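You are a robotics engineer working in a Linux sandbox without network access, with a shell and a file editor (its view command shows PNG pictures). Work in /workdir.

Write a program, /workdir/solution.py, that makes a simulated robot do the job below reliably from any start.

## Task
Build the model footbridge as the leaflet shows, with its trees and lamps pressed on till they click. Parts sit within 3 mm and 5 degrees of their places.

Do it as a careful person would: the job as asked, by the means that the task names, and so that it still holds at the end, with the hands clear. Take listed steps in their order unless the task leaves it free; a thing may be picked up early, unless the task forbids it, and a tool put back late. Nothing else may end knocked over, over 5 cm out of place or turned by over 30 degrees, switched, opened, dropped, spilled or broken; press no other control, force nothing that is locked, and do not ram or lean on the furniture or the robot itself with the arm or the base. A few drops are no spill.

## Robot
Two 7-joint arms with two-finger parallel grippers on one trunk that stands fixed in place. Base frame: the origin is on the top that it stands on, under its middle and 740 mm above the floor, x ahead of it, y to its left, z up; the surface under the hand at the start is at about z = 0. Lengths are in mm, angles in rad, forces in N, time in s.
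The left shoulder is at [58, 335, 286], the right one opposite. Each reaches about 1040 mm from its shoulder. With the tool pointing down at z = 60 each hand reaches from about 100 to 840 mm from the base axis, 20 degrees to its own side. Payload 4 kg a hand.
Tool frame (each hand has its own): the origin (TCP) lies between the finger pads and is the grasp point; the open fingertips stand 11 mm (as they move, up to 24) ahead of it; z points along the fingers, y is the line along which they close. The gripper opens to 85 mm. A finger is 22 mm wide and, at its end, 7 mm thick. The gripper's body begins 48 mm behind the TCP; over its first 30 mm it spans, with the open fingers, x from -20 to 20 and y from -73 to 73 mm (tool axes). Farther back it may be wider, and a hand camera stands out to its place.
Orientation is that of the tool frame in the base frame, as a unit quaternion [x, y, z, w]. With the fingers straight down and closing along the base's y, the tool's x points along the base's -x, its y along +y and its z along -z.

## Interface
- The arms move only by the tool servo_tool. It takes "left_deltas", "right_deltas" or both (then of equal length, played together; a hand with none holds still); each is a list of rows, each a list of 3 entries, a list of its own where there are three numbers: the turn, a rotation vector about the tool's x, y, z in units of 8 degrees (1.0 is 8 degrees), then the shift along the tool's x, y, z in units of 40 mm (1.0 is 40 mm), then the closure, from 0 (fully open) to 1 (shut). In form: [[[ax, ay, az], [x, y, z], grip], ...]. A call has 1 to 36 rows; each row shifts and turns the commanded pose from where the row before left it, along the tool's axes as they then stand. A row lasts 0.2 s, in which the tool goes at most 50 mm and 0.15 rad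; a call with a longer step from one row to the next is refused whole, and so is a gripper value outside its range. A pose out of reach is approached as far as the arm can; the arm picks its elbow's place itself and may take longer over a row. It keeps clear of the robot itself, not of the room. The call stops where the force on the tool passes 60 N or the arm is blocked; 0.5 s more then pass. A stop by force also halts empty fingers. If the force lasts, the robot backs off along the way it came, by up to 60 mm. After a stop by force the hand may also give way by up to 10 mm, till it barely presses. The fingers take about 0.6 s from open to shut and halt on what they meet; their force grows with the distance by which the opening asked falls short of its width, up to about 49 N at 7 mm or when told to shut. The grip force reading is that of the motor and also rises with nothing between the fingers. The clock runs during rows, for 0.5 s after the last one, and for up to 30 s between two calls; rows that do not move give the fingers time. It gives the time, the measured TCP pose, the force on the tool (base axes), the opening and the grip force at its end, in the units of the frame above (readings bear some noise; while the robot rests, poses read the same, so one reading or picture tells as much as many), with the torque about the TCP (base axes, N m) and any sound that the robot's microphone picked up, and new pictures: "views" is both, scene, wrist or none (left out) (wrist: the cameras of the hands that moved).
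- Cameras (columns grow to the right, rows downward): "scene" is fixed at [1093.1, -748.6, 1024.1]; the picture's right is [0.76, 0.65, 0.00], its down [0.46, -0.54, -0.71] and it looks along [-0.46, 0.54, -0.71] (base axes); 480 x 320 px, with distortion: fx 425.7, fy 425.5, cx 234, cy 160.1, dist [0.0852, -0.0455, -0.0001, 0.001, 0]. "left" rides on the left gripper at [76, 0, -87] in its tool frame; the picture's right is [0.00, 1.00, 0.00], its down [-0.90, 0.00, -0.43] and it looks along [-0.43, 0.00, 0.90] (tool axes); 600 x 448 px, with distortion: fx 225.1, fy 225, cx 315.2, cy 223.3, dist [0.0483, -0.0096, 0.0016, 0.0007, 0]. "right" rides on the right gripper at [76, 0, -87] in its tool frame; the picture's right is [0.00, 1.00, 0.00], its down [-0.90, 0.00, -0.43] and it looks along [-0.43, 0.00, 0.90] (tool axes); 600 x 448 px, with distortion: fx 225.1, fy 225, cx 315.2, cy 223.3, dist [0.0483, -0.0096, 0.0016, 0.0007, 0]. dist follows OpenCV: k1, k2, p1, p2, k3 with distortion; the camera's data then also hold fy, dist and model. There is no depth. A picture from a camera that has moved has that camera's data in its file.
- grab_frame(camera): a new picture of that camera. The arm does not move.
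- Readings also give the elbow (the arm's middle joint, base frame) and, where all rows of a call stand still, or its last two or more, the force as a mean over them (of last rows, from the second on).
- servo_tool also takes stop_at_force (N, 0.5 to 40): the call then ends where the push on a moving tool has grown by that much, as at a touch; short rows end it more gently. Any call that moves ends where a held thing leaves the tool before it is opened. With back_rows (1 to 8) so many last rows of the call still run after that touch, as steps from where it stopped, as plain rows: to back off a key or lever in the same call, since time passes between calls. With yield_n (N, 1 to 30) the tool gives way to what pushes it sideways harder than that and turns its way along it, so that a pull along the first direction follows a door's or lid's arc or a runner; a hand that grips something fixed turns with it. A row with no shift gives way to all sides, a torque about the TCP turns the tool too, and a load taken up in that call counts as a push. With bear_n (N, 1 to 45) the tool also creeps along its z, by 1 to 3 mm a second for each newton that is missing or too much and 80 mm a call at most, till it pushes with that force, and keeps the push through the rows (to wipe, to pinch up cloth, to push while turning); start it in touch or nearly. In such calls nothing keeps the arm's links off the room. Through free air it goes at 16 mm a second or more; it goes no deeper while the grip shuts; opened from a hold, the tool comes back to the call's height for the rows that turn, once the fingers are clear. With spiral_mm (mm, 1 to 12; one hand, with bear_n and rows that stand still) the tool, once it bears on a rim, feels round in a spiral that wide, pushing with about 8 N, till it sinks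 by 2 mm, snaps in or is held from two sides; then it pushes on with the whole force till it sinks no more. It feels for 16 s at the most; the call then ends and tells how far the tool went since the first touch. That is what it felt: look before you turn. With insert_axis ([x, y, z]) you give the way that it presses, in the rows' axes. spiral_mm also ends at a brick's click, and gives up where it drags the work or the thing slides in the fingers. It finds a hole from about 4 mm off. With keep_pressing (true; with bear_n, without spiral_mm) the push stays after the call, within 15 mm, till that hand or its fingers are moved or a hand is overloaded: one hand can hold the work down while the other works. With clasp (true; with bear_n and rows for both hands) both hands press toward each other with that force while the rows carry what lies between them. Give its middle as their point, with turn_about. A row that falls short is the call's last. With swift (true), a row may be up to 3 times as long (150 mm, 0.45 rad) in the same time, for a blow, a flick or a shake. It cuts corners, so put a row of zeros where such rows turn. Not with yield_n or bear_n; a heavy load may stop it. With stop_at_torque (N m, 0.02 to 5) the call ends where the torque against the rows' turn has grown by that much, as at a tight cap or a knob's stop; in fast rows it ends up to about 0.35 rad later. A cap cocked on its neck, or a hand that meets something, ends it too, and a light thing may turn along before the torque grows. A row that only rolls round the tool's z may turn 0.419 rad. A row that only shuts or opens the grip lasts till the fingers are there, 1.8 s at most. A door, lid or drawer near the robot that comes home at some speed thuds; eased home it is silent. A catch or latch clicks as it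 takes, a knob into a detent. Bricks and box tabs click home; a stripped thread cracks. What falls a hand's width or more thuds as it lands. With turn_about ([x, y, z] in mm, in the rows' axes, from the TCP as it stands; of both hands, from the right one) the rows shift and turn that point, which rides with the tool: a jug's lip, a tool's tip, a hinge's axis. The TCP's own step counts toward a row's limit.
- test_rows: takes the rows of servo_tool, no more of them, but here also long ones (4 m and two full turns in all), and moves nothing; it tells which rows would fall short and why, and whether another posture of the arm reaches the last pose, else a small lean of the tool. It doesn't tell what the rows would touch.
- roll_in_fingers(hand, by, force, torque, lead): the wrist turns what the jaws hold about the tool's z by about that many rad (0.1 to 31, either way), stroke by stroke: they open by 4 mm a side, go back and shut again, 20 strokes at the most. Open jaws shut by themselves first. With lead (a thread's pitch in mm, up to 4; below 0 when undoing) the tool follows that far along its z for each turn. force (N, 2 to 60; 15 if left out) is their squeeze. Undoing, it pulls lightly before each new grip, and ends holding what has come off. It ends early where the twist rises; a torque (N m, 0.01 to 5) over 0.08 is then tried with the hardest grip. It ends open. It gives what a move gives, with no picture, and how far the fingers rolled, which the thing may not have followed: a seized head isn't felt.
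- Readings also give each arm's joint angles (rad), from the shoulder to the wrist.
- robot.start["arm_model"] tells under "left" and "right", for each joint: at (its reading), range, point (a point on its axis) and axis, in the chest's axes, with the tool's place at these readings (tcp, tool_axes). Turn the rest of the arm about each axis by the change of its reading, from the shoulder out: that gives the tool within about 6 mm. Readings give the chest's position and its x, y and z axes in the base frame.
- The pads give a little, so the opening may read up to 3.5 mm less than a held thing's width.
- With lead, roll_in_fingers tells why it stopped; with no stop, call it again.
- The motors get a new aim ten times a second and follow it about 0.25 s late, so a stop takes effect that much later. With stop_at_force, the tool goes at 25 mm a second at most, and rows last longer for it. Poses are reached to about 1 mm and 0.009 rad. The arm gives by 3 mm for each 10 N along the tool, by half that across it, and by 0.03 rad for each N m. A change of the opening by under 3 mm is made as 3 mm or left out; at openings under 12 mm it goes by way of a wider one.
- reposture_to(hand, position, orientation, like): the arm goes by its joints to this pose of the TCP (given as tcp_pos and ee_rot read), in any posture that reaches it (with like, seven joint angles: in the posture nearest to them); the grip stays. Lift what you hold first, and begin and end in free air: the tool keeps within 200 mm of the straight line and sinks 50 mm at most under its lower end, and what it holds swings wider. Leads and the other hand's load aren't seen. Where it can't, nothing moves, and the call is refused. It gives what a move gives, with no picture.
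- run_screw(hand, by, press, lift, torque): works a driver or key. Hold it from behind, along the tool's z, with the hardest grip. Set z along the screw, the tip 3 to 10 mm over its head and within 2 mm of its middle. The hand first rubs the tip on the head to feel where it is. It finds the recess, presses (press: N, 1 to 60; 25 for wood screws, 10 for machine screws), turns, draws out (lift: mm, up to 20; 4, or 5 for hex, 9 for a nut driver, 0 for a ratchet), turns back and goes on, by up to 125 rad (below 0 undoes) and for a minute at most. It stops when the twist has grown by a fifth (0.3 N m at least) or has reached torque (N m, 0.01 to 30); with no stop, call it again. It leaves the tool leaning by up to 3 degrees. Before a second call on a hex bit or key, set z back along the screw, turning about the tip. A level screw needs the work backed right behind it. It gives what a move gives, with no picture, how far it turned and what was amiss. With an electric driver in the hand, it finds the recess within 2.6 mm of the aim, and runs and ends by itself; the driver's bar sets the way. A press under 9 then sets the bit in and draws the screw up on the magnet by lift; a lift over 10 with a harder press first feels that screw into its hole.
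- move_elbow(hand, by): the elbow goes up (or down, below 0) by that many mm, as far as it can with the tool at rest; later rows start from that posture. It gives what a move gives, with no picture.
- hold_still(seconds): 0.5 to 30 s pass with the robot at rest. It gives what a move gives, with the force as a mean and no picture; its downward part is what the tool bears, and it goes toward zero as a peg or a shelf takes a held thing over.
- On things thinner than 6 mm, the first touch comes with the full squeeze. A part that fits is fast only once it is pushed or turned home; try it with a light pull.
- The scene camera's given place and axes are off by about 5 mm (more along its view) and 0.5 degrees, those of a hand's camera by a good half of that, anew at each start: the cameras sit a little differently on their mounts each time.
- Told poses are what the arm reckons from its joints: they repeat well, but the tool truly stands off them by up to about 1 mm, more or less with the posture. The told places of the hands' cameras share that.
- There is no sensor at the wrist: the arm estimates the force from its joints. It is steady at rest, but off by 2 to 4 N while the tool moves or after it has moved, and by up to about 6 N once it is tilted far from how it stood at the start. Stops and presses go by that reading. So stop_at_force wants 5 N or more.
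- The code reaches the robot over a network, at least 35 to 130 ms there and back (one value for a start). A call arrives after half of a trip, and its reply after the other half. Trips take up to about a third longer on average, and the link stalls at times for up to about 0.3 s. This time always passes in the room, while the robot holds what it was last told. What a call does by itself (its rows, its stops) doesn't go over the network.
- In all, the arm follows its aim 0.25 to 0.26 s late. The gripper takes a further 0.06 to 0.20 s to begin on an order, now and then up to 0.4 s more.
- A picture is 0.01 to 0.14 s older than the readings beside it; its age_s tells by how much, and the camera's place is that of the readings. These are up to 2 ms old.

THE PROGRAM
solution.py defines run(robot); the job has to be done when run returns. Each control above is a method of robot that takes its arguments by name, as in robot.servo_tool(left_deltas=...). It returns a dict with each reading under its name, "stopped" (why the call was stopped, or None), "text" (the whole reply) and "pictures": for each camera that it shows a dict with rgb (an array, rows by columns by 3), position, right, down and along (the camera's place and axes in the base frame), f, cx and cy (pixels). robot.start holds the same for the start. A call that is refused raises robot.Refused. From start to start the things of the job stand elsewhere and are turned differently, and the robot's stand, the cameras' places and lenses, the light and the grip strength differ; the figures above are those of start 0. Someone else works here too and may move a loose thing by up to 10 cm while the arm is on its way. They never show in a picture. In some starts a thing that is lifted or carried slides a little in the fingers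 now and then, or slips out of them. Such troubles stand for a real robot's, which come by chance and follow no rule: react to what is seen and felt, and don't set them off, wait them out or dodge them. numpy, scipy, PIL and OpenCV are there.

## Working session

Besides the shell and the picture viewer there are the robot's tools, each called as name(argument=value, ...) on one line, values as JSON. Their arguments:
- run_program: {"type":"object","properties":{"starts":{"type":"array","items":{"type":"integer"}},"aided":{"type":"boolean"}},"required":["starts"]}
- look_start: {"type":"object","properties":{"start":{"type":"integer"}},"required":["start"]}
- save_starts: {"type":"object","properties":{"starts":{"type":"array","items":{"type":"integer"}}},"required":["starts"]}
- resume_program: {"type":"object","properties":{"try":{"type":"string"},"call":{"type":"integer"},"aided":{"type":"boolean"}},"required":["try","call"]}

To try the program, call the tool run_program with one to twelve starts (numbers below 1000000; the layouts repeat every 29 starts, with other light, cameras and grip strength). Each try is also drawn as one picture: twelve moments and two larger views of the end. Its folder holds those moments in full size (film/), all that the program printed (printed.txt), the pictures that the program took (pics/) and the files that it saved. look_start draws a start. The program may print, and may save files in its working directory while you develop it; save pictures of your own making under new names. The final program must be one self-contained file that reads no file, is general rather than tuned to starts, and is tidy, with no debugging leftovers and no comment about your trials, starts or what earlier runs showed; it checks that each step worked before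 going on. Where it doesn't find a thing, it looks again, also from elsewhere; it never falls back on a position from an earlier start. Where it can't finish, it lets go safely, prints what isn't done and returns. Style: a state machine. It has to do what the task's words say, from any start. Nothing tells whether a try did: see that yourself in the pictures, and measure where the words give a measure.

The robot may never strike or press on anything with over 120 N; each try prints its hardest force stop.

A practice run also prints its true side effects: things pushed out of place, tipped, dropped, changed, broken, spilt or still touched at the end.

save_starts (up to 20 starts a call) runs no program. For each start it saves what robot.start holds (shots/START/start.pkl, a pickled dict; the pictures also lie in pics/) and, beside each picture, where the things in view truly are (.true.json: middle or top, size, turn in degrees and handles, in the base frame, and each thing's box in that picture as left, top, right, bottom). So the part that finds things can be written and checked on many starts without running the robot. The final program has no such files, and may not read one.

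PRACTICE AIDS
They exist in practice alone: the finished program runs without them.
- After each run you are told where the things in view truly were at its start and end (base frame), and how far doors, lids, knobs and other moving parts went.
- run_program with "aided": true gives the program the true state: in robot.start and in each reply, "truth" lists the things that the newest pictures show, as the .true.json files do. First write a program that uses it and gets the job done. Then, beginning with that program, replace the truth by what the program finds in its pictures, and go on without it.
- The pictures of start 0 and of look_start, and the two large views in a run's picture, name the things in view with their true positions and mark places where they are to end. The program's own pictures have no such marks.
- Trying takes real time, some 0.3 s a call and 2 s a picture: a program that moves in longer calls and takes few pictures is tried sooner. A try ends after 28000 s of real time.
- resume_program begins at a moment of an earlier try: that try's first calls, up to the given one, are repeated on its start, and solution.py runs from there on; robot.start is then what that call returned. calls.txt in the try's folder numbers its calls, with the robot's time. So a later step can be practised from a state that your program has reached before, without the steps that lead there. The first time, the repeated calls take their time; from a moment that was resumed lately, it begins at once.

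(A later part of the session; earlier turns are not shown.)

```bash
cd /workdir; cat src/a_geom.py src/b_kit.py
```

```text
import copy
import heapq
import itertools
from enum import Enum, auto
from functools import cached_property, lru_cache

import cv2
import numpy as np
from scipy.spatial import ConvexHull, cKDTree
from scipy.spatial.transform import Rotation

X, Y, Z = np.eye(3)


# ---------------------------------------------------------------- rigid motions (4 x 4, mm)

def frame(rotation=None, place=(0, 0, 0)):
    pose = np.eye(4)
    if rotation is not None:
        pose[:3, :3] = rotation
    pose[:3, 3] = place
    return pose


def shift(*place):
    return frame(None, place if len(place) == 3 else place[0])


def turn(axis, degrees):
    return frame(Rotation.from_rotvec(np.radians(degrees) * np.asarray(axis, float)).as_matrix())


def twist(vector):
    """The motion made of a rotation vector and a shift."""
    return frame(cv2.Rodrigues(np.array(vector[:3], float))[0], vector[3:])


def rotvec(rotation):
    return Rotation.from_matrix(rotation[:3, :3]).as_rotvec()


def inverse(pose):
    return frame(pose[:3, :3].T, -pose[:3, :3].T @ pose[:3, 3])


def carry(pose, points):
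    return np.asarray(points, float) @ pose[:3, :3].T + pose[:3, 3]


def unit(vector):
    vector = np.asarray(vector, float)
    return vector / np.maximum(np.linalg.norm(vector, axis=-1, keepdims=True), 1e-9)


def angle_between(a, b):
    return float(np.degrees(np.arccos(np.clip(unit(a) @ unit(b), -1, 1))))


def heading(vector):
    return float(np.degrees(np.arctan2(vector[1], vector[0])))


def apart(a, b):
    """Distance (mm) and angle (degrees) between two poses."""
    cosine = (np.sum(a[:3, :3] * b[:3, :3]) - 1) / 2
    return float(np.linalg.norm(a[:3, 3] - b[:3, 3])), float(np.degrees(np.arccos(np.clip(cosine, -1, 1))))


def aligning(a, b):
    """The smallest turn that takes direction a to direction b."""
    axis = np.cross(unit(a), unit(b))
    if np.linalg.norm(axis) < 1e-6:
        axis = np.cross(a, X if abs(unit(a)[0]) < 0.9 else Y)
    return turn(unit(axis), angle_between(a, b))


def blend(a, b, share):
    """The pose that lies a share of the way from a to b."""
    step = inverse(a) @ b
    return a @ twist(share * np.concatenate([rotvec(step), step[:3, 3]]))


# ---------------------------------------------------------------- shapes

class Piece:
    """A convex body of one paint."""

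    def __init__(self, corners, paint=None):
        corners = np.asarray(corners, float)
        hull = ConvexHull(corners)
        planes = np.unique(np.round(hull.equations, 5), axis=0)
        self.corners = corners[hull.vertices]
        self.normals, self.offsets = planes[:, :3], planes[:, 3]
        self.facets = np.hstack([corners[hull.simplices].reshape(-1, 9), hull.equations[:, :3]])
        self.middle = (corners.min(0) + corners.max(0)) / 2
        self.radius = np.linalg.norm(corners - self.middle, axis=1).max()
        self.paint = paint

    def distance(self, points):
        """Distance to the farthest face plane: below zero inside."""
        return (points @ self.normals.T + self.offsets).max(1)

    def hides(self, points, eye, grown):
        """Whether the piece, grown by a margin, lies between each point and the eye."""
        start = points @ self.normals.T + self.offsets - grown
        rate = self.normals @ eye + self.offsets - grown - start
        rate[np.abs(rate) < 1e-9] = 1e-9
        crossing = -start / rate
        enter = np.where(rate < 0, crossing, 0).max(1)
        leave = np.where(rate > 0, crossing, 1).min(1)
        return enter < leave


class Shape:
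    """A union of convex pieces, with samples of the edges and faces that show in a picture."""

    def __init__(self, paint=None, step=2.0):
        self.paint, self.step = paint, step
        self.pieces, self.creases, self.lines, self.rings, self.bends = [], [], [], [], []

    def painted(self, paint):
        """Sets the paint of the pieces that are added from here on."""
        self.paint = paint
        return self

    def samples(self, a, b):
        count = max(1, int(round(np.linalg.norm(b - a) / self.step)))
        points = a + np.outer((np.arange(count) + 0.5) / count, b - a)
        return np.hstack([points, np.tile(unit(b - a), (count, 1))])

    def solid(self, corners):
        self.pieces.append(Piece(corners, self.paint))
        return self

    def prism(self, outline, y0, y1, edges=True):
        """A convex outline in x and z, drawn out along y."""
        near = np.array([[x, y0, z] for x, z in outline], float)
        far = near + (y1 - y0) * Y
        for i in range(len(near) if edges else 0):
            self.creases += [self.samples(near[i - 1], near[i]), self.samples(far[i - 1], far[i]),
                             self.samples(near[i], far[i])]
        return self.solid(np.vstack([near, far]))

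    def box(self, x0, x1, y0, y1, z0, z1, edges=True):
        return self.prism([(x0, z0), (x1, z0), (x1, z1), (x0, z1)], y0, y1, edges)

    def bar(self, a, b, breadth, thickness):
        """A strut between two points in x and z."""
        a, b = np.array(a, float), np.array(b, float)
        side = unit([a[1] - b[1], b[0] - a[0]]) * breadth / 2
        return self.prism([a - side, b - side, b + side, a + side], -thickness / 2, thickness / 2)

    def lathe(self, profile, x=0.0, y=0.0, rims=(), sides=12):
        """A convex body of revolution about an upright axis; the profile lists (radius, z)."""
        slopes = [unit([z1 - z0, r0 - r1]) for (r0, z0), (r1, z1) in zip(profile, profile[1:])]
        for (r0, z0), (r1, z1), slope in zip(profile, profile[1:], slopes):
            count = max(1, int(round(np.hypot(r1 - r0, z1 - z0) / min(self.step, 1.5))))
            for t in (np.arange(count) + 0.5) / count:
                self.rings.append([x, y, z0 + t * (z1 - z0), r0 + t * (r1 - r0), *slope])
        for i, (radius, z) in enumerate(profile):
            if i in rims:
                self.circle(x, y, z, radius)
            elif 0 < i < len(slopes):
                rim = self.circle(x, y, z, radius).lines.pop()
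                self.bends += list(np.hstack([rim] + [np.cross(rim[:, 3:], Z) * out + up * Z for out, up in slopes[i - 1:i + 1]]))
        angles = np.arange(sides) * 2 * np.pi / sides
        return self.solid([[x + r * np.cos(a), y + r * np.sin(a), z] for r, z in profile for a in angles])

    def peg(self, x, y, z, radius, height):
        return self.lathe([(radius, z), (radius, z + height - 2), (radius - 1, z + height)], x, y, (2,), 6)

    def circle(self, x, y, z, radius):
        count = max(12, int(2 * np.pi * radius / min(self.step, 1.2)))
        angles = np.arange(count) * 2 * np.pi / count
        cos, sin, zero = np.cos(angles), np.sin(angles), np.zeros(count)
        self.lines.append(np.stack([x + radius * cos, y + radius * sin, z + zero, -sin, cos, zero], 1))
        return self

    def line(self, corners):
        corners = np.array(corners, float)
        self.lines += [self.samples(a, b) for a, b in zip(corners, corners[1:])]
        return self

    def rectangle(self, x0, x1, y0, y1, z):
        return self.line([(x0, y0, z), (x1, y0, z), (x1, y1, z), (x0, y1, z), (x0, y0, z)])

    def finish(self):
        """Drops the seams between pieces and gathers the samples."""
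        self.corners = np.vstack([piece.corners for piece in self.pieces])
        self.normals = np.vstack([piece.normals for piece in self.pieces])
        self.offsets = np.concatenate([piece.offsets for piece in self.pieces])
        self.first_corners = np.cumsum([0] + [len(piece.corners) for piece in self.pieces[:-1]])
        self.first_planes = np.cumsum([0] + [len(piece.offsets) for piece in self.pieces[:-1]])
        self.middle = (self.corners.min(0) + self.corners.max(0)) / 2
        self.radius = np.linalg.norm(self.corners - self.middle, axis=1).max()
        edges = list(self.lines)
        if self.creases:
            creases = np.vstack(self.creases)
            points, along = creases[:, :3], creases[:, 3:]
            first = unit(np.cross(along, [0.31, 0.57, 0.76]))
            second = np.cross(along, first)
            filled = sum(self.distance(points + 0.1 * (np.cos(a) * first + np.sin(a) * second)) < 0
                         for a in np.arange(16) * np.pi / 8 + 0.05)
            edges.append(creases[(filled < 7) | ((filled > 9) & (filled < 14))])
        edges = np.vstack(edges) if edges else np.zeros((0, 6))
        self.edges = edges[self.distance(edges[:, :3]) > -0.1]
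        self.rings, self.bends = np.reshape(self.rings, (-1, 6)), np.reshape(self.bends, (-1, 12))
        return self

    @cached_property
    def skin(self):
        """Evenly spread points of the painted surface, with their normals and paints."""
        painted = [piece for piece in self.pieces if piece.paint]
        facets = np.vstack([piece.facets for piece in painted])
        paints = np.concatenate([[piece.paint] * len(piece.facets) for piece in painted])
        a, b, c, normals = np.split(facets, 4, 1)
        areas = np.linalg.norm(np.cross(b - a, c - a), axis=1)
        random = np.random.default_rng(0)
        chosen = random.choice(len(areas), 8000, p=areas / areas.sum())
        low, high = np.sort(random.random((2, len(chosen), 1)), 0)
        points = a[chosen] * low + b[chosen] * (high - low) + c[chosen] * (1 - high)
        outside = self.distance(points + 0.2 * normals[chosen]) > 0.1
        points, chosen = points[outside], chosen[outside]
        marks = np.hstack([points, 0.15 * self.radius * normals[chosen]])
        kept, nearest = [], np.full(len(points), np.inf)
        for _ in range(160):
            kept.append(nearest.argmax())
            nearest = np.minimum(nearest, np.linalg.norm(marks - marks[kept[-1]], axis=1))
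        cells = cKDTree(marks[kept]).query(marks)[1]
        middles = [np.mean(marks[cells == i], 0) for i in range(len(kept))]
        kept = cKDTree(marks).query(middles)[1]
        shares = np.bincount(cells) / len(cells)
        return points[kept], normals[chosen[kept]] * shares[:, None], paints[chosen[kept]]

    def distance(self, points):
        return np.maximum.reduceat(points @ self.normals.T + self.offsets, self.first_planes, 1).min(1)

    def parted_from(self, other, pose):
        """For each pair of pieces, how far a face of this shape parts them; pose is the other's in this frame."""
        heights = self.normals @ carry(pose, other.corners).T + self.offsets[:, None]
        return np.maximum.reduceat(np.minimum.reduceat(heights, other.first_corners, 1), self.first_planes, 0)

    def hides(self, points, eye, grown):
        hidden = np.zeros(len(points), bool)
        rays = unit(points - eye)
        for piece in self.pieces:
            to_piece = piece.middle - eye
            near = ~hidden & (to_piece @ to_piece - (rays @ to_piece) ** 2 < (piece.radius + 2 * abs(grown)) ** 2)
            if near.any():
                hidden[near] = piece.hides(points[near], eye, grown)
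        return hidden

    def outline(self, eye):
        """Points and directions of the edges and round flanks that are seen from the eye."""
        below, above = (np.sum(self.bends[:, i:i + 3] * (eye - self.bends[:, :3]), 1) for i in (6, 9))
        found = [self.edges, self.bends[below * above < 0, :6]]
        if len(self.rings):
            x, y, z, radius, outward, upward = self.rings.T
            cosine = (radius * outward - upward * (eye[2] - z)) / (outward * np.hypot(eye[0] - x, eye[1] - y) + 1e-9)
            for sign in (-1, 1):
                angle = np.arctan2(eye[1] - y, eye[0] - x) + sign * np.arccos(np.clip(cosine, -1, 1))
                cos, sin = np.cos(angle), np.sin(angle)
                points = np.stack([x + radius * cos, y + radius * sin, z], 1)
                normals = np.stack([outward * cos, outward * sin, upward], 1)
                found.append(np.hstack([points, unit(np.cross(normals, points - eye))])[np.abs(cosine) < 0.98])
        found = np.vstack(found)
        found = found[~self.hides(found[:, :3], eye, -0.06)]
        return found[:, :3], found[:, 3:]


def gap(shape, pose, others, most=30.0):
    """A lower bound on the distance from a placed shape to other placed shapes, up to a limit."""
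    middle, back = carry(pose, shape.middle), inverse(pose)
    for other, other_pose in others:
        if np.linalg.norm(carry(other_pose, other.middle) - middle) < shape.radius + other.radius + most:
            between = back @ other_pose
            parted = shape.parted_from(other, between)
            if parted.min() < most:
                most = min(most, np.maximum(parted, other.parted_from(shape, inverse(between)).T).min())
    return most


def overlap(shape, pose, others):
    """How deep the surface of a placed shape reaches into other placed shapes."""
    points = carry(pose, np.vstack([shape.skin[0], shape.corners]))
    return max([-other.distance(carry(inverse(other_pose), points)).min() for other, other_pose in others] + [0])


# ---------------------------------------------------------------- the hand

def fingertip(width):
    """How far the fingertips stand ahead of the TCP at an opening."""
    return -33 + np.sqrt(57.5 ** 2 - (width / 2 - 5.7) ** 2)


@lru_cache(maxsize=None)
def gripper_shape(width, whole=False):
    """The fingers and the palm in the tool frame; whole adds the wrist, the camera and their housings."""
    shape = Shape()
    half, tip = width / 2, fingertip(width)
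    knuckle = 68 - 0.11 * (85 - width), -87 + 0.39 * (85 - width)
    links = [(11, [(half, tip), (half + 7.5, tip), (half + 7.5, tip - 38), (half, tip - 38)]),
             (8, [(half + 7.7, tip - 5), (half + 13, tip - 20), (half + 15, tip - 48), (half + 2, tip - 48)]),
             (19.5, [(half + 2, tip - 39), (half + 13, tip - 39), (half + 15, tip - 46), (half + 1, tip - 46),
                     (6, -78), (20, -84)]),
             (14, [(half + 8, tip - 42), (half + 31, tip - 46), (half + 33, tip - 54), (half + 8, tip - 54)]),
             (14, [(half + 19, tip - 48), (half + 32, tip - 48), knuckle, (knuckle[0], knuckle[1] - 8), (25, -90)])]
    for (reach, outline), sign in itertools.product(links, (-1, 1)):
        shape.solid([[x, sign * y, z] for x in (-reach, reach) for y, z in outline])
    shape.lathe([(38, -92), (38, -78), (30, -58)])
    if whole:
        shape.lathe([(50, -360), (50, -140), (42, -92)])
        for x0, x1, wide, z0, z1 in ((40, 98, 18, -130, -76), (30, 78, 48, -170, -130), (-54, -30, 20, -126, -84)):
            shape.box(x0, x1, -wide, wide, z0, z1, edges=False)
    return shape.finish()


# ---------------------------------------------------------------- the kit

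TABLE_TOP, BOARD_TOP, GROUND, DECK_TOP = 0.0, 12.0, 28.0, 79.0
SLOT_SIDE, SLOT_DEPTH, TRUSS_PEG = 22.3, 11.0, 70.0
LEAFLET_RIDGE = (-130, -210, 278), (-130, 210, 278)


def table_shape():
    return Shape().box(-1500, 1500, -1500, 1500, -50, 0, edges=False).finish()


def robot_shape():
    """The robot's post and the pedestals of its arms."""
    shape = Shape().lathe([(45, 0), (45, 600)], sides=8)
    for side in (-1, 1):
        shape.lathe([(48, 0), (48, 340)], 60, 330 * side, sides=8)
    return shape.finish()


def with_racks(shape):
    """Adds the two racks of the project board, in which the trusses stand."""
    for x in (-365, -310):
        shape.box(x - 9, x + 9, -42, 82, 0, 9, edges=False)
    return shape


def board_shape():
    shape = Shape(None, 6.0).box(-400, 400, -160, 160, -12, 0, edges=False).rectangle(-400, 400, -160, 160, 0)
    for x in (175, 230, 290, 360):
        shape.lathe([(4, 0), (4, 10)], x, -100, sides=6)
    return with_racks(shape).finish()


def board_look():
    """The board is known by its rim against the table."""
    shape = Shape()
    for side, (paint, reach, z) in itertools.product((-1, 1), (("board", -30, 0), ("table", 30, -12))):
        shape.painted(paint).box(-400, 400, side * 160, side * (160 + reach), z - 0.1, z, edges=False)
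        shape.box(side * 400, side * (400 + 2 * reach), -160, 160, z - 0.1, z, edges=False)
    return shape.finish()


def leaflet_shape():
    """The leaflet on its stand; its origin is the middle of its lower edge, and it faces along x."""
    shape = Shape(None, 6.0).prism([(-195, 0), (0, 0), (-130, 278), (-145, 278)], -220, 220, edges=False)
    return shape.line([LEAFLET_RIDGE[0], (0, -210, 0), (0, 210, 0), LEAFLET_RIDGE[1]]).finish()


def leaflet_look():
    """The leaflet is known by its lower part against the table."""
    shape, low = Shape("grey"), [(0, 0), (-0.1, 0), (-28, 60)]
    shape.prism(low, -210, 210, edges=False).painted("table").box(0, 25, -210, 210, 0, 0.1, edges=False)
    return shape.prism(low, -270, -210, edges=False).prism(low, 210, 270, edges=False).finish()


def baseboard_shape():
    """The baseboard with its pegs and its print; its top is at z = 0."""
    shape = Shape(None, 3.0).box(-200, 200, -70, 70, -14, 0, edges=False).rectangle(-200, 200, -70, 70, 0)
    shape.painted("water").box(-54, 54, -70, 70, -1, 0, edges=False)
    across = np.linspace(-66, 66, 45)
    for end, period, phase in ((-1, 20, 0.64), (1, 20.5, 4.92)):
        for bank in (55.9, 69):
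            shape.line([(end * bank + 7.2 * np.sin(y / period + phase), y, 0) for y in across])
        shape.line([(end * x, y, 0) for x, y in ((200, -20), (120, -20), (120, 20), (200, 20))]).painted("grass")
        for x0, x1, y0, y1 in ((70, 120, -70, 70), (120, 200, -70, -20), (120, 200, 20, 70)):
            shape.box(end * x0, end * x1, y0, y1, -1, 0, edges=False)
        shape.painted(None)
        for x, y, radius, height in ((105, -17, 3, 10), (105, 17, 3, 10), (137, 0, 3, 8), (165, 0, 3, 8),
                                     (160, 53, 4, 10), (170, -53, 3, 10)):
            shape.peg(end * x, y, 0, radius, height)
    return shape.finish()


def pier_shape():
    shape = Shape("grey", 1.5).box(-15, 15, -29, 29, 0, 36).circle(0, 17, 0, 3.6).circle(0, -17, 0, 3.6)
    return shape.painted(None).peg(0, 0, 36, 3, 12.3).finish()


def deck_shape():
    shape = Shape("wood").box(-125, 125, -29, 29, 0, 15)
    for side in (-1, 1):
        shape.circle(105 * side, 0, 15, 3.6).circle(105 * side, 0, 0, 3.6)
        shape.rectangle(-119.6, 119.6, 18.15 * side, 26.6 * side, 15)
    return shape.finish()


def stair_shape():
    shape = Shape("wood", 1.5)
    for i in range(6):
        shape.box(10 * i - 30, 30, -17, 17, 8.5 * i, 8.5 * i + 8.5)
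    return shape.circle(20, 0, 0, 3.5).circle(-8, 0, 0, 3.5).finish()


def truss_shape():
    shape = Shape("red").box(-118, 118, -3, 3, 2, 17).box(-83, 83, -3, 3, 67, 76)
    shape.box(-116.5, 116.5, -1.5, 1.5, 0, 2, edges=False)
    for x in (-78, -39, 0, 39, 78):
        shape.bar((x, 16), (x, 68), 4, 4)
    for end in (-1, 1):
        shape.bar((115.5 * end, 13), (81 * end, 70), 6, 5.4)
        for x in (0, 39):
            shape.bar(((x - 1) * end, 14), ((x + 40) * end, 70), 3, 3)
    shape.painted(None)
    for x in (-TRUSS_PEG, 0, TRUSS_PEG):
        shape.peg(x, 0, 76, 2, 9.3)
    return shape.finish()


def beam_shape():
    shape = Shape("white", 1.0).box(-7, 7, -29, 29, 0, 9)
    for y, z in itertools.product((-SLOT_SIDE, SLOT_SIDE), (0, 9)):
        shape.circle(0, y, z, 2.6)
    return shape.finish()


def tree_shape():
    shape = Shape("clay", 1.0).lathe([(11, 0), (11, 11), (4.1, 16)], rims=(0, 1)).lathe([(4, 16), (4, 27.5)], sides=6)
    crown = [(5, 27.3), (12.3, 33), (14.7, 41), (15.2, 51), (15.1, 62), (13, 72), (9.4, 81), (3, 90)]
    return shape.painted("leaf").lathe(crown).finish()


def lamp_shape():
    shape = Shape("black", 1.0).lathe([(9, 0), (9, 15.8), (3, 22)], rims=(0, 1))
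    shape.lathe([(2.6, 22), (2.6, 64.3)], sides=6).lathe([(8, 78), (2, 84)], rims=(0,))
    return shape.painted("glass").lathe([(5, 64.3), (7.4, 78)]).finish()


class Pinch:
    """Where a part may be pinched: a point, the line of closing, the width there, and a cost.

    From pointing down the part's z, the tool may be turned about that line by any of the angles; only at the
    seating ones can the part go into its place.
    """

    def __init__(self, point, axis, width, cost, seating=(-15, 0, 15), angles=range(-180, 180, 15)):
        self.point, self.axis, self.width, self.cost = np.array(point, float), axis, width, cost
        self.seating, self.angles = seating, angles


def low_pinches(z, axis, width, thickness, cost, seating, angles):
    """Pinches that stand up a thin part that lies on its side: a corner of the leaning fingers ends just over the floor."""
    pinches = []
    for degrees in (sign * angle for angle in angles for sign in (-1, 1)):
        along = -turn(axis, degrees)[:3, 2]
        depth = thickness / 2 - 1.45 - 11 * abs(along[2]) - 3 * np.linalg.norm(along[:2])
        pinches.append(Pinch(z * Z + depth * unit(along * [1, 1, 0]), axis, width, cost, seating, (degrees,)))
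    return pinches


class Kind:
    """A sort of thing; rests lists the directions in its own frame that may point up, the proper one first."""

    def __init__(self, name, shape, rests=(Z,), symmetry=2, pinches=(), look=None):
        self.name, self.shape, self.pinches, self.look = name, shape, pinches, look or shape
        self.rests = [aligning(np.array(up, float), Z) for up in rests]
        self.is_round = symmetry > 2
        self.twins = [turn(Z, 360 * i / symmetry) for i in range(symmetry)]

    def mismatch(self, a, b):
        """Distance and angle between two poses that show the same as soon as they differ by a symmetry."""
        distance = np.linalg.norm(carry(a, self.shape.middle) - carry(b, self.shape.middle))
        if self.is_round:
            return distance, angle_between(a[:3, 2], b[:3, 2])
        return distance, min(apart(a @ twin, b)[1] for twin in self.twins)

    def lowest(self, pose):
        return carry(pose, self.shape.corners)[:, 2].min()


TABLE = table_shape()
ROBOT = robot_shape()
COLUMN = Shape().lathe([(60, -400), (60, 15)], sides=8).finish()
FITTINGS = with_racks(Shape().box(-386, -274, -156, -138, 0, 0.1, edges=False)).finish()
BOARD = Kind("project board", board_shape(), look=board_look())
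LEAFLET = Kind("leaflet", leaflet_shape(), symmetry=1, look=leaflet_look())
BASEBOARD = Kind("baseboard", baseboard_shape())
PIER = Kind("pier", pier_shape(), (Z, X, Y), 2, [Pinch((0, 0, 24), X, 30, 0), Pinch((0, 0, 24), Y, 58, 12)])
DECK = Kind("deck", deck_shape(), (Z, Y, -Z), 2, [Pinch((0, 0, 8.5), Y, 58, 0)])
STAIR = Kind("stair", stair_shape(), (Z, Y, -Y, -X, (0.65, 0, -0.76)), 1,
             [Pinch((x, 0, z), Y, 34, cost) for x, z, cost in ((14, 24, 0), (19, 28, 6), (6, 18, 10))]
             + [Pinch((5 * i, 0, 8.5 * i + 14.3), X, 60 - 10 * i, 50 + abs(i - 2), ()) for i in range(5)])
TRUSS = Kind("truss", truss_shape(), (Z, Y), 2,
             [Pinch((0, 0, 66), Y, 6, 0), *low_pinches(52, X, 4, 6, 40, (-45, -30, 30, 45), (30, 45, 90, 135))])
BEAM = Kind("cross beam", beam_shape(), (Z, X), 2, [Pinch((0, 0, 5), Y, 58, 0), Pinch((0, 0, 5), X, 14, 6)]
            + [Pinch((x, 0, z), Y, 58, cost, range(-45, 60, 15)) for x, z, cost in ((6, 5, 15), (-6, 5, 15), (0, 8, 25))])
TREE = Kind("tree", tree_shape(), (Z, X, (1, 0, 0.09)), 24,
            [Pinch((0, 0, 55), Y, 30, 0), Pinch((0, 0, 7), Y, 22, 70, ())])
LAMP = Kind("lamp", lamp_shape(), (Z, X), 24, [Pinch((0, 0, 76), Y, 16, 0), Pinch((0, 0, 14), Y, 18, 50, ()),
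            *low_pinches(72, Y, 16, 18, 30, (), (45, 60)), *low_pinches(12.5, Y, 18, 18, 20, (), (45, 60))])


class Place:
    """Where a part belongs, in the baseboard's frame, and how deep it sinks onto its pegs or into its slot.

    holds lists two points at which other parts carry it, each with the place of that part; play is how far it may
    stand off them, along the bridge and across it.
    """

    def __init__(self, kind, pose, depth, holds=(), play=(0.2, 0.2)):
        self.kind, self.pose, self.depth, self.holds, self.play = kind, pose, depth, holds, np.array([*play, 0])
        self.part = None
        self.needs_click, self.has_clicked = kind in (TREE, LAMP), False

    @property
    def is_done(self):
        return self.part is not None and self.has_clicked == self.needs_click


def leaflet_steps():
    """The places of each step of the leaflet, in its order."""
    ends = (1, -1)
    piers = [Place(PIER, shift(105 * end, 0, 0), 10) for end in ends]
    deck = Place(DECK, shift(0, 0, 36), 12, [(pier, carry(pier.pose, (0, 0, 46))) for pier in piers], (0.4, 0.4))
    stairs = [Place(STAIR, shift(157 * end, 0, 0) @ turn(Z, 90 + 90 * end), 8) for end in ends]
    trusses = [Place(TRUSS, shift(0, SLOT_SIDE * side, 51 - SLOT_DEPTH), SLOT_DEPTH,
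                     [(deck, (100 * end, SLOT_SIDE * side, 51)) for end in ends], (0.8, 0.2)) for side in ends]
    beams = [Place(BEAM, shift(x, 0, 127 - SLOT_DEPTH), 10,
                   [(truss, carry(truss.pose, (x, 0, 83))) for truss in trusses]) for x in (0, TRUSS_PEG, -TRUSS_PEG)]
    trees = [Place(TREE, shift(160 * end, 53, 0), 10) for end in ends]
    lamps = [Place(LAMP, shift(170 * end, -53, 0), 10) for end in ends]
    return [piers, [deck], stairs, trusses, beams, trees, lamps]
```

```bash
cd /workdir; cat src/c_view.py
```

```text
# ---------------------------------------------------------------- pictures

# Each paint, lit and shaded, as logarithms of red/green, blue/green and brightness against the lit project board,
# and the spread of its hue.
PAINTS = {
    "board": ((0.0, 0.0, 0.08), (0.01, -0.03, -0.8), 0.032),
    "table": ((-0.21, 0.22, 0.02), (-0.18, 0.18, -0.8), 0.03),
    "water": ((-0.5, 0.46, -0.1), (-0.5, 0.44, -0.8), 0.06),
    "grass": ((-0.31, -0.24, -0.15), (-0.33, -0.26, -0.8), 0.055),
    "path": ((-0.07, 0.1, 0.1), (-0.05, 0.07, -0.3), 0.025),
    "leaf": ((-0.5, -0.39, -0.6), (-0.44, -0.36, -1.5), 0.075),
    "wood": ((0.13, -0.18, 0.0), (0.18, -0.25, -1.5), 0.055),
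    "red": ((0.5, 0.12, -0.45), (0.63, 0.0, -1.4), 0.11),
    "clay": ((0.07, 0.09, -0.55), (0.11, 0.03, -1.5), 0.04),
    "grey": ((-0.12, 0.25, 0.35), (-0.06, 0.15, -1.05), 0.038),
    "white": ((-0.12, 0.25, 0.35), (-0.08, 0.14, -0.15), 0.04),
    "black": ((-0.1, 0.23, -1.0), (0.0, 0.02, -1.8), 0.07),
}


def told_pose(picture):
    left, _, right = np.linalg.svd(np.stack([picture["right"], picture["down"], picture["along"]], 1))
    return frame(left @ right, picture["position"])


def ahead_of(corners, depth):
    """Points that span the part of a convex body whose z is beyond a depth."""
    front, back = corners[corners[:, 2] > depth, None], corners[corners[:, 2] <= depth]
    cuts = front + (back - front) * (front[..., 2:] - depth) / (front - back)[..., 2:]
    return np.vstack([front[:, 0], *cuts])


class Mount:
    """How a camera is told to sit on its carrier, how far it is off that, and the project board's hue in it."""

    def __init__(self, picture, tool=np.eye(4)):
        self.told = inverse(tool) @ told_pose(picture)
        self.error = np.eye(4)
        self.board_hue = np.array([0.12, -0.3])


class View:
    """One picture with its camera; tool and width tell where the camera's own gripper is."""

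    def __init__(self, picture, mount, tool=None, width=None):
        self.rgb = np.asarray(picture["rgb"])[:, :, :3]
        self.mount = mount
        self.told = mount.told if tool is None else tool @ mount.told
        self.focal = np.array([picture["f"], picture.get("fy", picture["f"])], float)
        self.centre = np.array([picture["cx"], picture["cy"]], float)
        self.dist = np.array(picture.get("dist", np.zeros(5)), float)
        self.size = np.array(self.rgb.shape[1::-1])
        self.tool, self.width = tool, width
        smooth = cv2.GaussianBlur(self.rgb.astype(np.float32), (0, 0), 0.6)
        self.tone = smooth @ np.array([[0.35, 1.2, -0.5], [0.45, -1.2, -0.5], [0.2, 0, 1.0]], np.float32)
        self.matrix = np.array([[self.focal[0], 0, self.centre[0]], [0, self.focal[1], self.centre[1]], [0, 0, 1]])

    @property
    def camera(self):
        return self.told @ self.mount.error

    @property
    def eye(self):
        return self.camera[:3, 3]

    def project(self, points):
        """Pixels of points in the base frame, and whether each lies in the picture."""
        camera = self.camera
        local = (points - camera[:3, 3]) @ camera[:3, :3]
        flat = local[:, :2] / np.maximum(local[:, 2:], 1.0)
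        far = np.sum(flat ** 2, 1)
        flat = flat / np.sqrt(np.maximum(far / 3.6, 1))[:, None]
        x, y = flat.T
        r2 = x * x + y * y
        k1, k2, p1, p2, k3 = self.dist
        radial = 1 + r2 * (k1 + r2 * (k2 + r2 * k3))
        pixels = np.stack([x * radial + 2 * p1 * x * y + p2 * (r2 + 2 * x * x),
                           y * radial + p1 * (r2 + 2 * y * y) + 2 * p2 * x * y], 1) * self.focal + self.centre
        inside = (local[:, 2] > 10) & (far < 3.6) & np.all((pixels > 2) & (pixels < self.size - 3), 1)
        return pixels, inside

    def rays(self, pixels):
        return unit(np.hstack([(pixels - self.centre) / self.focal, np.ones((len(pixels), 1))]) @ self.camera[:3, :3].T)

    def on_level(self, pixels, height):
        """Where pixels of the undistorted picture meet a height."""
        rays = self.rays(pixels)
        return self.eye + rays * ((height - self.eye[2]) / np.minimum(rays[:, 2], -0.02))[:, None]

    def gradient(self, points):
        """Change of the pixel with the point, as an array of 2 x 3 matrices."""
        pixels = self.project(points)[0]
        return np.stack([(self.project(points + 0.05 * axis)[0] - pixels) / 0.05 for axis in (X, Y, Z)], 2)

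    def sees(self, points, others=()):
        """Whether points show in the picture, hidden neither by the own gripper nor by other things."""
        seen = self.project(points)[1]
        screens = [(shape, pose, 0.5) for shape, pose in others]
        if self.tool is not None:
            screens.append((gripper_shape(round(self.width)), self.tool, 1.0))
        for shape, pose, grown in screens:
            if seen.any():
                back = inverse(pose)
                seen[seen] = ~shape.hides(carry(back, points[seen]), carry(back, self.eye), grown)
        return seen

    def covered(self, placed, margin=1):
        """The pixels of the undistorted picture that placed shapes cover."""
        mask = np.zeros(self.size[::-1], np.uint8)
        for shape, pose in placed:
            to_pixels = np.eye(4)
            to_pixels[:3] = self.matrix @ (inverse(self.camera) @ pose)[:3]
            for piece in shape.pieces:
                local = ahead_of(carry(to_pixels, piece.corners), 5)
                if len(local):
                    pixels = local[:, :2] / local[:, 2:]
                    cv2.fillConvexPoly(mask, cv2.convexHull(np.int32(np.round(4 * pixels))), 1, cv2.LINE_8, 2)
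        return cv2.dilate(mask, np.ones((2 * margin + 1,) * 2, np.uint8)) > 0

    def outside(self, pose, x0, x1, y0, y1):
        """The pixels of the undistorted picture that miss a rectangle in the x-y plane of a pose."""
        to_plane = np.linalg.inv(self.matrix @ (inverse(self.camera) @ pose)[:3, [0, 1, 3]])
        columns, rows = np.arange(self.size[0]), np.arange(self.size[1])[:, None]
        x, y, w = (a * columns + (b * rows + c) for a, b, c in to_plane)
        return (x < x0 * w) | (x > x1 * w) | (y < y0 * w) | (y > y1 * w)

    def colours(self):
        """The undistorted picture as hue and brightness against the project board; overexposed red is told from blue."""
        flat = cv2.undistort(cv2.GaussianBlur(self.rgb.astype(np.float32), (0, 0), 0.6), self.matrix, self.dist)
        logs, clipped, mount = np.log(flat + 8), flat[..., 0] > 247, self.mount
        colours = np.stack([logs[..., 0] - logs[..., 1], logs[..., 2] - logs[..., 1], logs.mean(2)], 2)
        bright = colours[(colours[..., 2] > 4.5) & ~clipped][::9]
        for reach in (0.1, 0.07, 0.05, 0.04):
            near = bright[np.linalg.norm(bright[:, :2] - mount.board_hue, axis=1) < reach]
            if len(near) > 500:
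                mount.board_hue = near[:, :2].mean(0)
        colours[..., :2] -= mount.board_hue
        colours[clipped, 0] = np.maximum(colours[clipped, 0], -0.6 * colours[clipped, 1])
        lit = colours[(colours[..., 2] > 4.5) & (np.linalg.norm(colours[..., :2], axis=2) < 0.04), 2]
        colours[..., 2] -= np.percentile(lit, 70) if len(lit) > 4500 else 5.27
        return colours

    @cached_property
    def evidence(self):
        """For each paint, how far each undistorted pixel speaks for it (up to 100) or against it (down to -100)."""
        colours, shares = self.colours(), {}
        for paint, (lit, shaded, spread) in PAINTS.items():
            scale = np.float32([1 / spread, 1 / spread, 1 / 0.15])
            offset, way = (colours - np.float32(lit)) * scale, np.float32(np.subtract(shaded, lit)) * scale
            offset -= np.clip(offset @ way / (way @ way), 0, 1)[..., None] * way
            shares[paint] = (1 + np.einsum("ijk,ijk->ij", offset, offset) / 8) ** -5
        total = sum(shares.values()) - sum(np.minimum(shares["grey"], shares[alike]) for alike in ("white", "black")) + 0.003
        blind = cv2.undistort(np.ones(total.shape, np.float32), self.matrix, self.dist) < 0.99
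        blind[[0, -1]] = blind[:, [0, -1]] = True
        if self.tool is not None:
            blind |= self.covered([(gripper_shape(round(self.width)), self.tool)], 5)
        evidence = {}
        for paint, share in shares.items():
            bare = sum(shares[ground] for ground in ("board", "table", "water", "grass", "path") if ground != paint)
            evidence[paint] = np.where(blind, 0, np.round((130 * share - 70 * bare) / total - 30)).astype(np.int8)
        return evidence


def sample(image, pixels):
    """Bilinear lookup of an array of pixels whose last axis is column and row."""
    grid = np.asarray(pixels, np.float32).reshape(-1, 2)
    count = len(grid)
    grid = np.vstack([grid, np.zeros((-count % 256 if count else 256, 2), np.float32)]).reshape(-1, 256, 2)
    values = cv2.remap(image, grid, None, cv2.INTER_LINEAR, borderMode=cv2.BORDER_REPLICATE)
    return values.reshape(-1, *image.shape[2:])[:count].reshape(np.shape(pixels)[:-1] + image.shape[2:])


def visible_edges(view, shape, pose, others=()):
    """The shape's edge samples that show in a view: points in its own frame, pixels and pixel normals."""
    points, along = shape.outline(carry(inverse(pose), view.eye))
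    world = carry(pose, points)
    seen = view.sees(world, others)
    points, world, along = points[seen], world[seen], along[seen] @ pose[:3, :3].T
    pixels = view.project(world)[0]
    tangents = view.project(world + 0.1 * along)[0] - pixels
    lengthy = np.abs(np.sum(along * unit(world - view.eye), 1)) < 0.96
    normals = unit(tangents) @ np.array([[0.0, 1.0], [-1.0, 0.0]])
    return points[lengthy], pixels[lengthy], normals[lengthy]


def scan(image, pixels, normals, reach):
    """The picture along each normal, in half pixels, smoothed along the edge."""
    steps = np.arange(-2 * reach - 2, 2 * reach + 3) / 2
    line = pixels[:, None] + steps[None, :, None] * normals[:, None]
    side = (normals @ np.array([[0.0, 1.0], [-1.0, 0.0]]))[:, None]
    return (sample(image, line - side) + sample(image, line) + sample(image, line + side)) / 3, steps


def best_peaks(strength, steps, reach):
    """Offset and height of the peak in each row that is both strong and near."""
    middle = strength[:, 1:-1]
    peak = (middle >= strength[:, :-2]) & (middle > strength[:, 2:])
    merit = np.sqrt(np.maximum(middle, 0)) * peak * np.exp(-0.5 * (steps[1:-1] / (0.8 * reach)) ** 2)
    row, best = np.arange(len(middle)), merit.argmax(1)
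    before, at, after = strength[row, best], strength[row, best + 1], strength[row, best + 2]
    fine = 0.25 * (before - after) / np.minimum(before - 2 * at + after, -1e-9)
    return steps[best + 1] + np.clip(fine, -0.5, 0.5), at * (merit[row, best] > 0)


def sharpness(step, brightness):
    """How surely a step in tone is an edge, from 0 to 1."""
    contrast = step / (brightness + 40)
    return contrast ** 2 / (contrast ** 2 + 0.05 ** 2)


def match_edges(view, pixels, normals, reach):
    """Offsets along the normals to the picture's edges, and a weight for each."""
    tones, steps = scan(view.tone, pixels, normals, reach)
    strength = np.linalg.norm(tones[:, 2:] - tones[:, :-2], axis=2)
    offsets, height = best_peaks(strength, steps[1:-1], reach)
    return offsets, sharpness(height, tones[:, :, 0].mean(1))


class Prior:
    """What is known of a pose beforehand: spreads of turn (degrees) and shift (mm) in the given axes."""

    def __init__(self, pose, degrees, mm, axes=np.eye(3), about=(0, 0, 0)):
        self.pose, self.about = pose, np.array(about, float)
        self.scale = np.zeros((6, 6))
        self.scale[:3, :3] = axes[:3, :3].T / (np.radians(degrees) * np.ones(3))[:, None]
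        self.scale[3:, 3:] = axes[:3, :3].T / (mm * np.ones(3))[:, None]

    def residual(self, pose):
        moved = carry(pose, self.about) - carry(self.pose, self.about)
        return self.scale @ np.concatenate([rotvec(pose[:3, :3] @ self.pose[:3, :3].T), moved])


def fit(views, shape, pose, prior, reaches=(4, 3, 2, 2), others=(), calibrate=False):
    """Moves a pose till the shape's edges lie on the pictures' edges; with calibrate, the mount moves too."""
    mount_scale = np.diag([1 / 0.01] * 3 + [1 / 4.0] * 3)
    for reach in reaches:
        matches = []
        for view in views:
            points, pixels, normals = visible_edges(view, shape, pose, others)
            if len(points) > 3:
                offsets, weights = match_edges(view, pixels, normals, reach)
                pull = np.einsum("ni,nij->nj", normals, view.gradient(carry(pose, points)))
                matches.append((view, points, pixels + offsets[:, None] * normals, normals, weights, pull))
        if not matches:
            return pose
        for spread in (0.8 * reach, 0.5 * reach, 0.3 * reach, 0.25 * reach):
            pivot = carry(pose, prior.about)
            system, wanted = np.zeros((12, 12)), np.zeros(12)
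            for view, points, targets, normals, weights, pull in matches:
                world = carry(pose, points)
                misses = np.sum((targets - view.project(world)[0]) * normals, 1)
                rows = np.hstack([np.cross(world - pivot, pull), pull, np.zeros((len(pull), 6))])
                if calibrate:
                    axes = view.camera[:3, :3]
                    rows[:, 6:] = -np.hstack([np.cross(world - view.eye, pull) @ axes, pull @ axes])
                weighted = rows * (weights / (1 + (misses / spread) ** 2) ** 2)[:, None]
                system += weighted.T @ rows
                wanted += weighted.T @ misses
            system[:6, :6] += prior.scale.T @ prior.scale
            wanted[:6] -= prior.scale.T @ prior.residual(pose)
            system[6:, 6:] += mount_scale ** 2
            if calibrate:
                mount = views[0].mount
                wanted[6:] -= mount_scale ** 2 @ np.concatenate([rotvec(mount.error), mount.error[:3, 3]])
            step = np.linalg.solve(system, wanted)
            pose = shift(pivot) @ twist(step[:6]) @ shift(-pivot) @ pose
            if calibrate:
                mount.error = mount.error @ twist(step[6:])
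    return pose


def borne_out(view, pixels, normals):
    """How well the picture bears out an edge at each pixel, from 0 to 1."""
    offsets, weights = match_edges(view, pixels, normals, 2)
    return weights * np.exp(-0.5 * (offsets / 0.7) ** 2)


def edge_support(views, shape, pose, others=()):
    """The share of the shape's visible edges that the pictures bear out, and how many millimetres of edge showed."""
    shares = np.concatenate([[]] + [borne_out(view, *visible_edges(view, shape, pose, others)[1:]) for view in views])
    return shares.sum() / max(len(shares), 1), len(shares) * shape.step


def best_borne_out(views, shape, poses, others):
    return max(poses, key=lambda pose: edge_support(views, shape, pose, others)[0])


class Palette:
    """Scores poses of a shape by the colours that they cover, in pictures where other things are blanked out."""

    def __init__(self, views, shape, blanks=None):
        points, normals, paints = shape.skin
        self.paints = list(dict.fromkeys(paints[np.isin(paints, list(PAINTS))]))
        kept = np.isin(paints, self.paints)
        self.points = np.float32(np.vstack([points[kept].T, np.ones(kept.sum())]))
        self.faces = np.float32(np.vstack([normals[kept].T, -np.sum(points * normals, 1)[kept]]))
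        self.layers = np.array([self.paints.index(paint) for paint in paints[kept]])
        self.views, self.middle, self.by_rim = views, shape.middle, "table" in self.paints
        self.maps = [np.array([view.evidence[paint] for paint in self.paints]) for view in views]
        for maps, blank in zip(self.maps, blanks or ()):
            maps[:, blank] = 0

    def lookup(self, index, local, layers):
        """The evidence (-1 to 1) at points in a camera's axes; their coordinates lie along the second last axis."""
        view, maps = self.views[index], self.maps[index]
        depth = np.maximum(local[..., 2, :], np.float32(1))
        columns, rows = (np.clip(local[..., i, :] / depth * np.float32(view.focal[i]) + np.float32(view.centre[i] + 0.5),
                                 0, view.size[i] - 1).astype(np.int32) for i in (0, 1))
        return maps.ravel().take((layers * view.size[1] + rows) * view.size[0] + columns) * np.float32(0.01)

    def scores(self, poses):
        """The summed evidence of each pose; for a thing that is known by its rim, the mean."""
        total, shown = np.hstack([self.sums(poses[first:first + 1000]) for first in range(0, len(poses), 1000)])
        return total / (shown + 0.05 * len(self.views)) if self.by_rim else total

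    def sums(self, poses):
        """For each pose, the evidence summed over the area that it shows, and that area where it isn't blank."""
        total, shown = np.zeros(len(poses)), np.zeros(len(poses))
        for index, view in enumerate(self.views):
            in_camera = np.float32(inverse(view.camera)[:3] @ poses)
            eyes = np.einsum("nji,nj->ni", poses[:, :3, :3], view.eye - poses[:, :3, 3])
            sight = np.hstack([eyes, np.ones((len(eyes), 1))]) / np.linalg.norm(eyes - self.middle, axis=1)[:, None]
            areas = np.maximum(np.float32(sight) @ self.faces, 0)
            values = self.lookup(index, (in_camera.reshape(-1, 4) @ self.points).reshape(len(poses), 3, -1), self.layers)
            if self.paints == ["white"]:
                areas *= poses[:, 2, :3] @ unit(self.faces[:3].T).T > 0.6
            total += np.sum(values * areas, 1)
            shown += np.sum((values != 0) * areas, 1)
        return total, shown

    def seeds(self, height, random):
        """Points up to a height that have the shape's main paint in most pictures."""
        layer = np.bincount(self.layers).argmax()
        found = []
        for view, maps in zip(self.views, self.maps):
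            pixels = np.argwhere(maps[layer] > 40)[:, ::-1]
            if len(pixels):
                found.append(view.on_level(random.choice(pixels, 4000), random.uniform(0, height, 4000)))
        points = np.vstack(found + [np.zeros((0, 3))])
        votes = sum(self.lookup(index, carry(inverse(view.camera), points).T, layer)
                    for index, view in enumerate(self.views))
        return points[votes > 0.4], votes[votes > 0.4]
```

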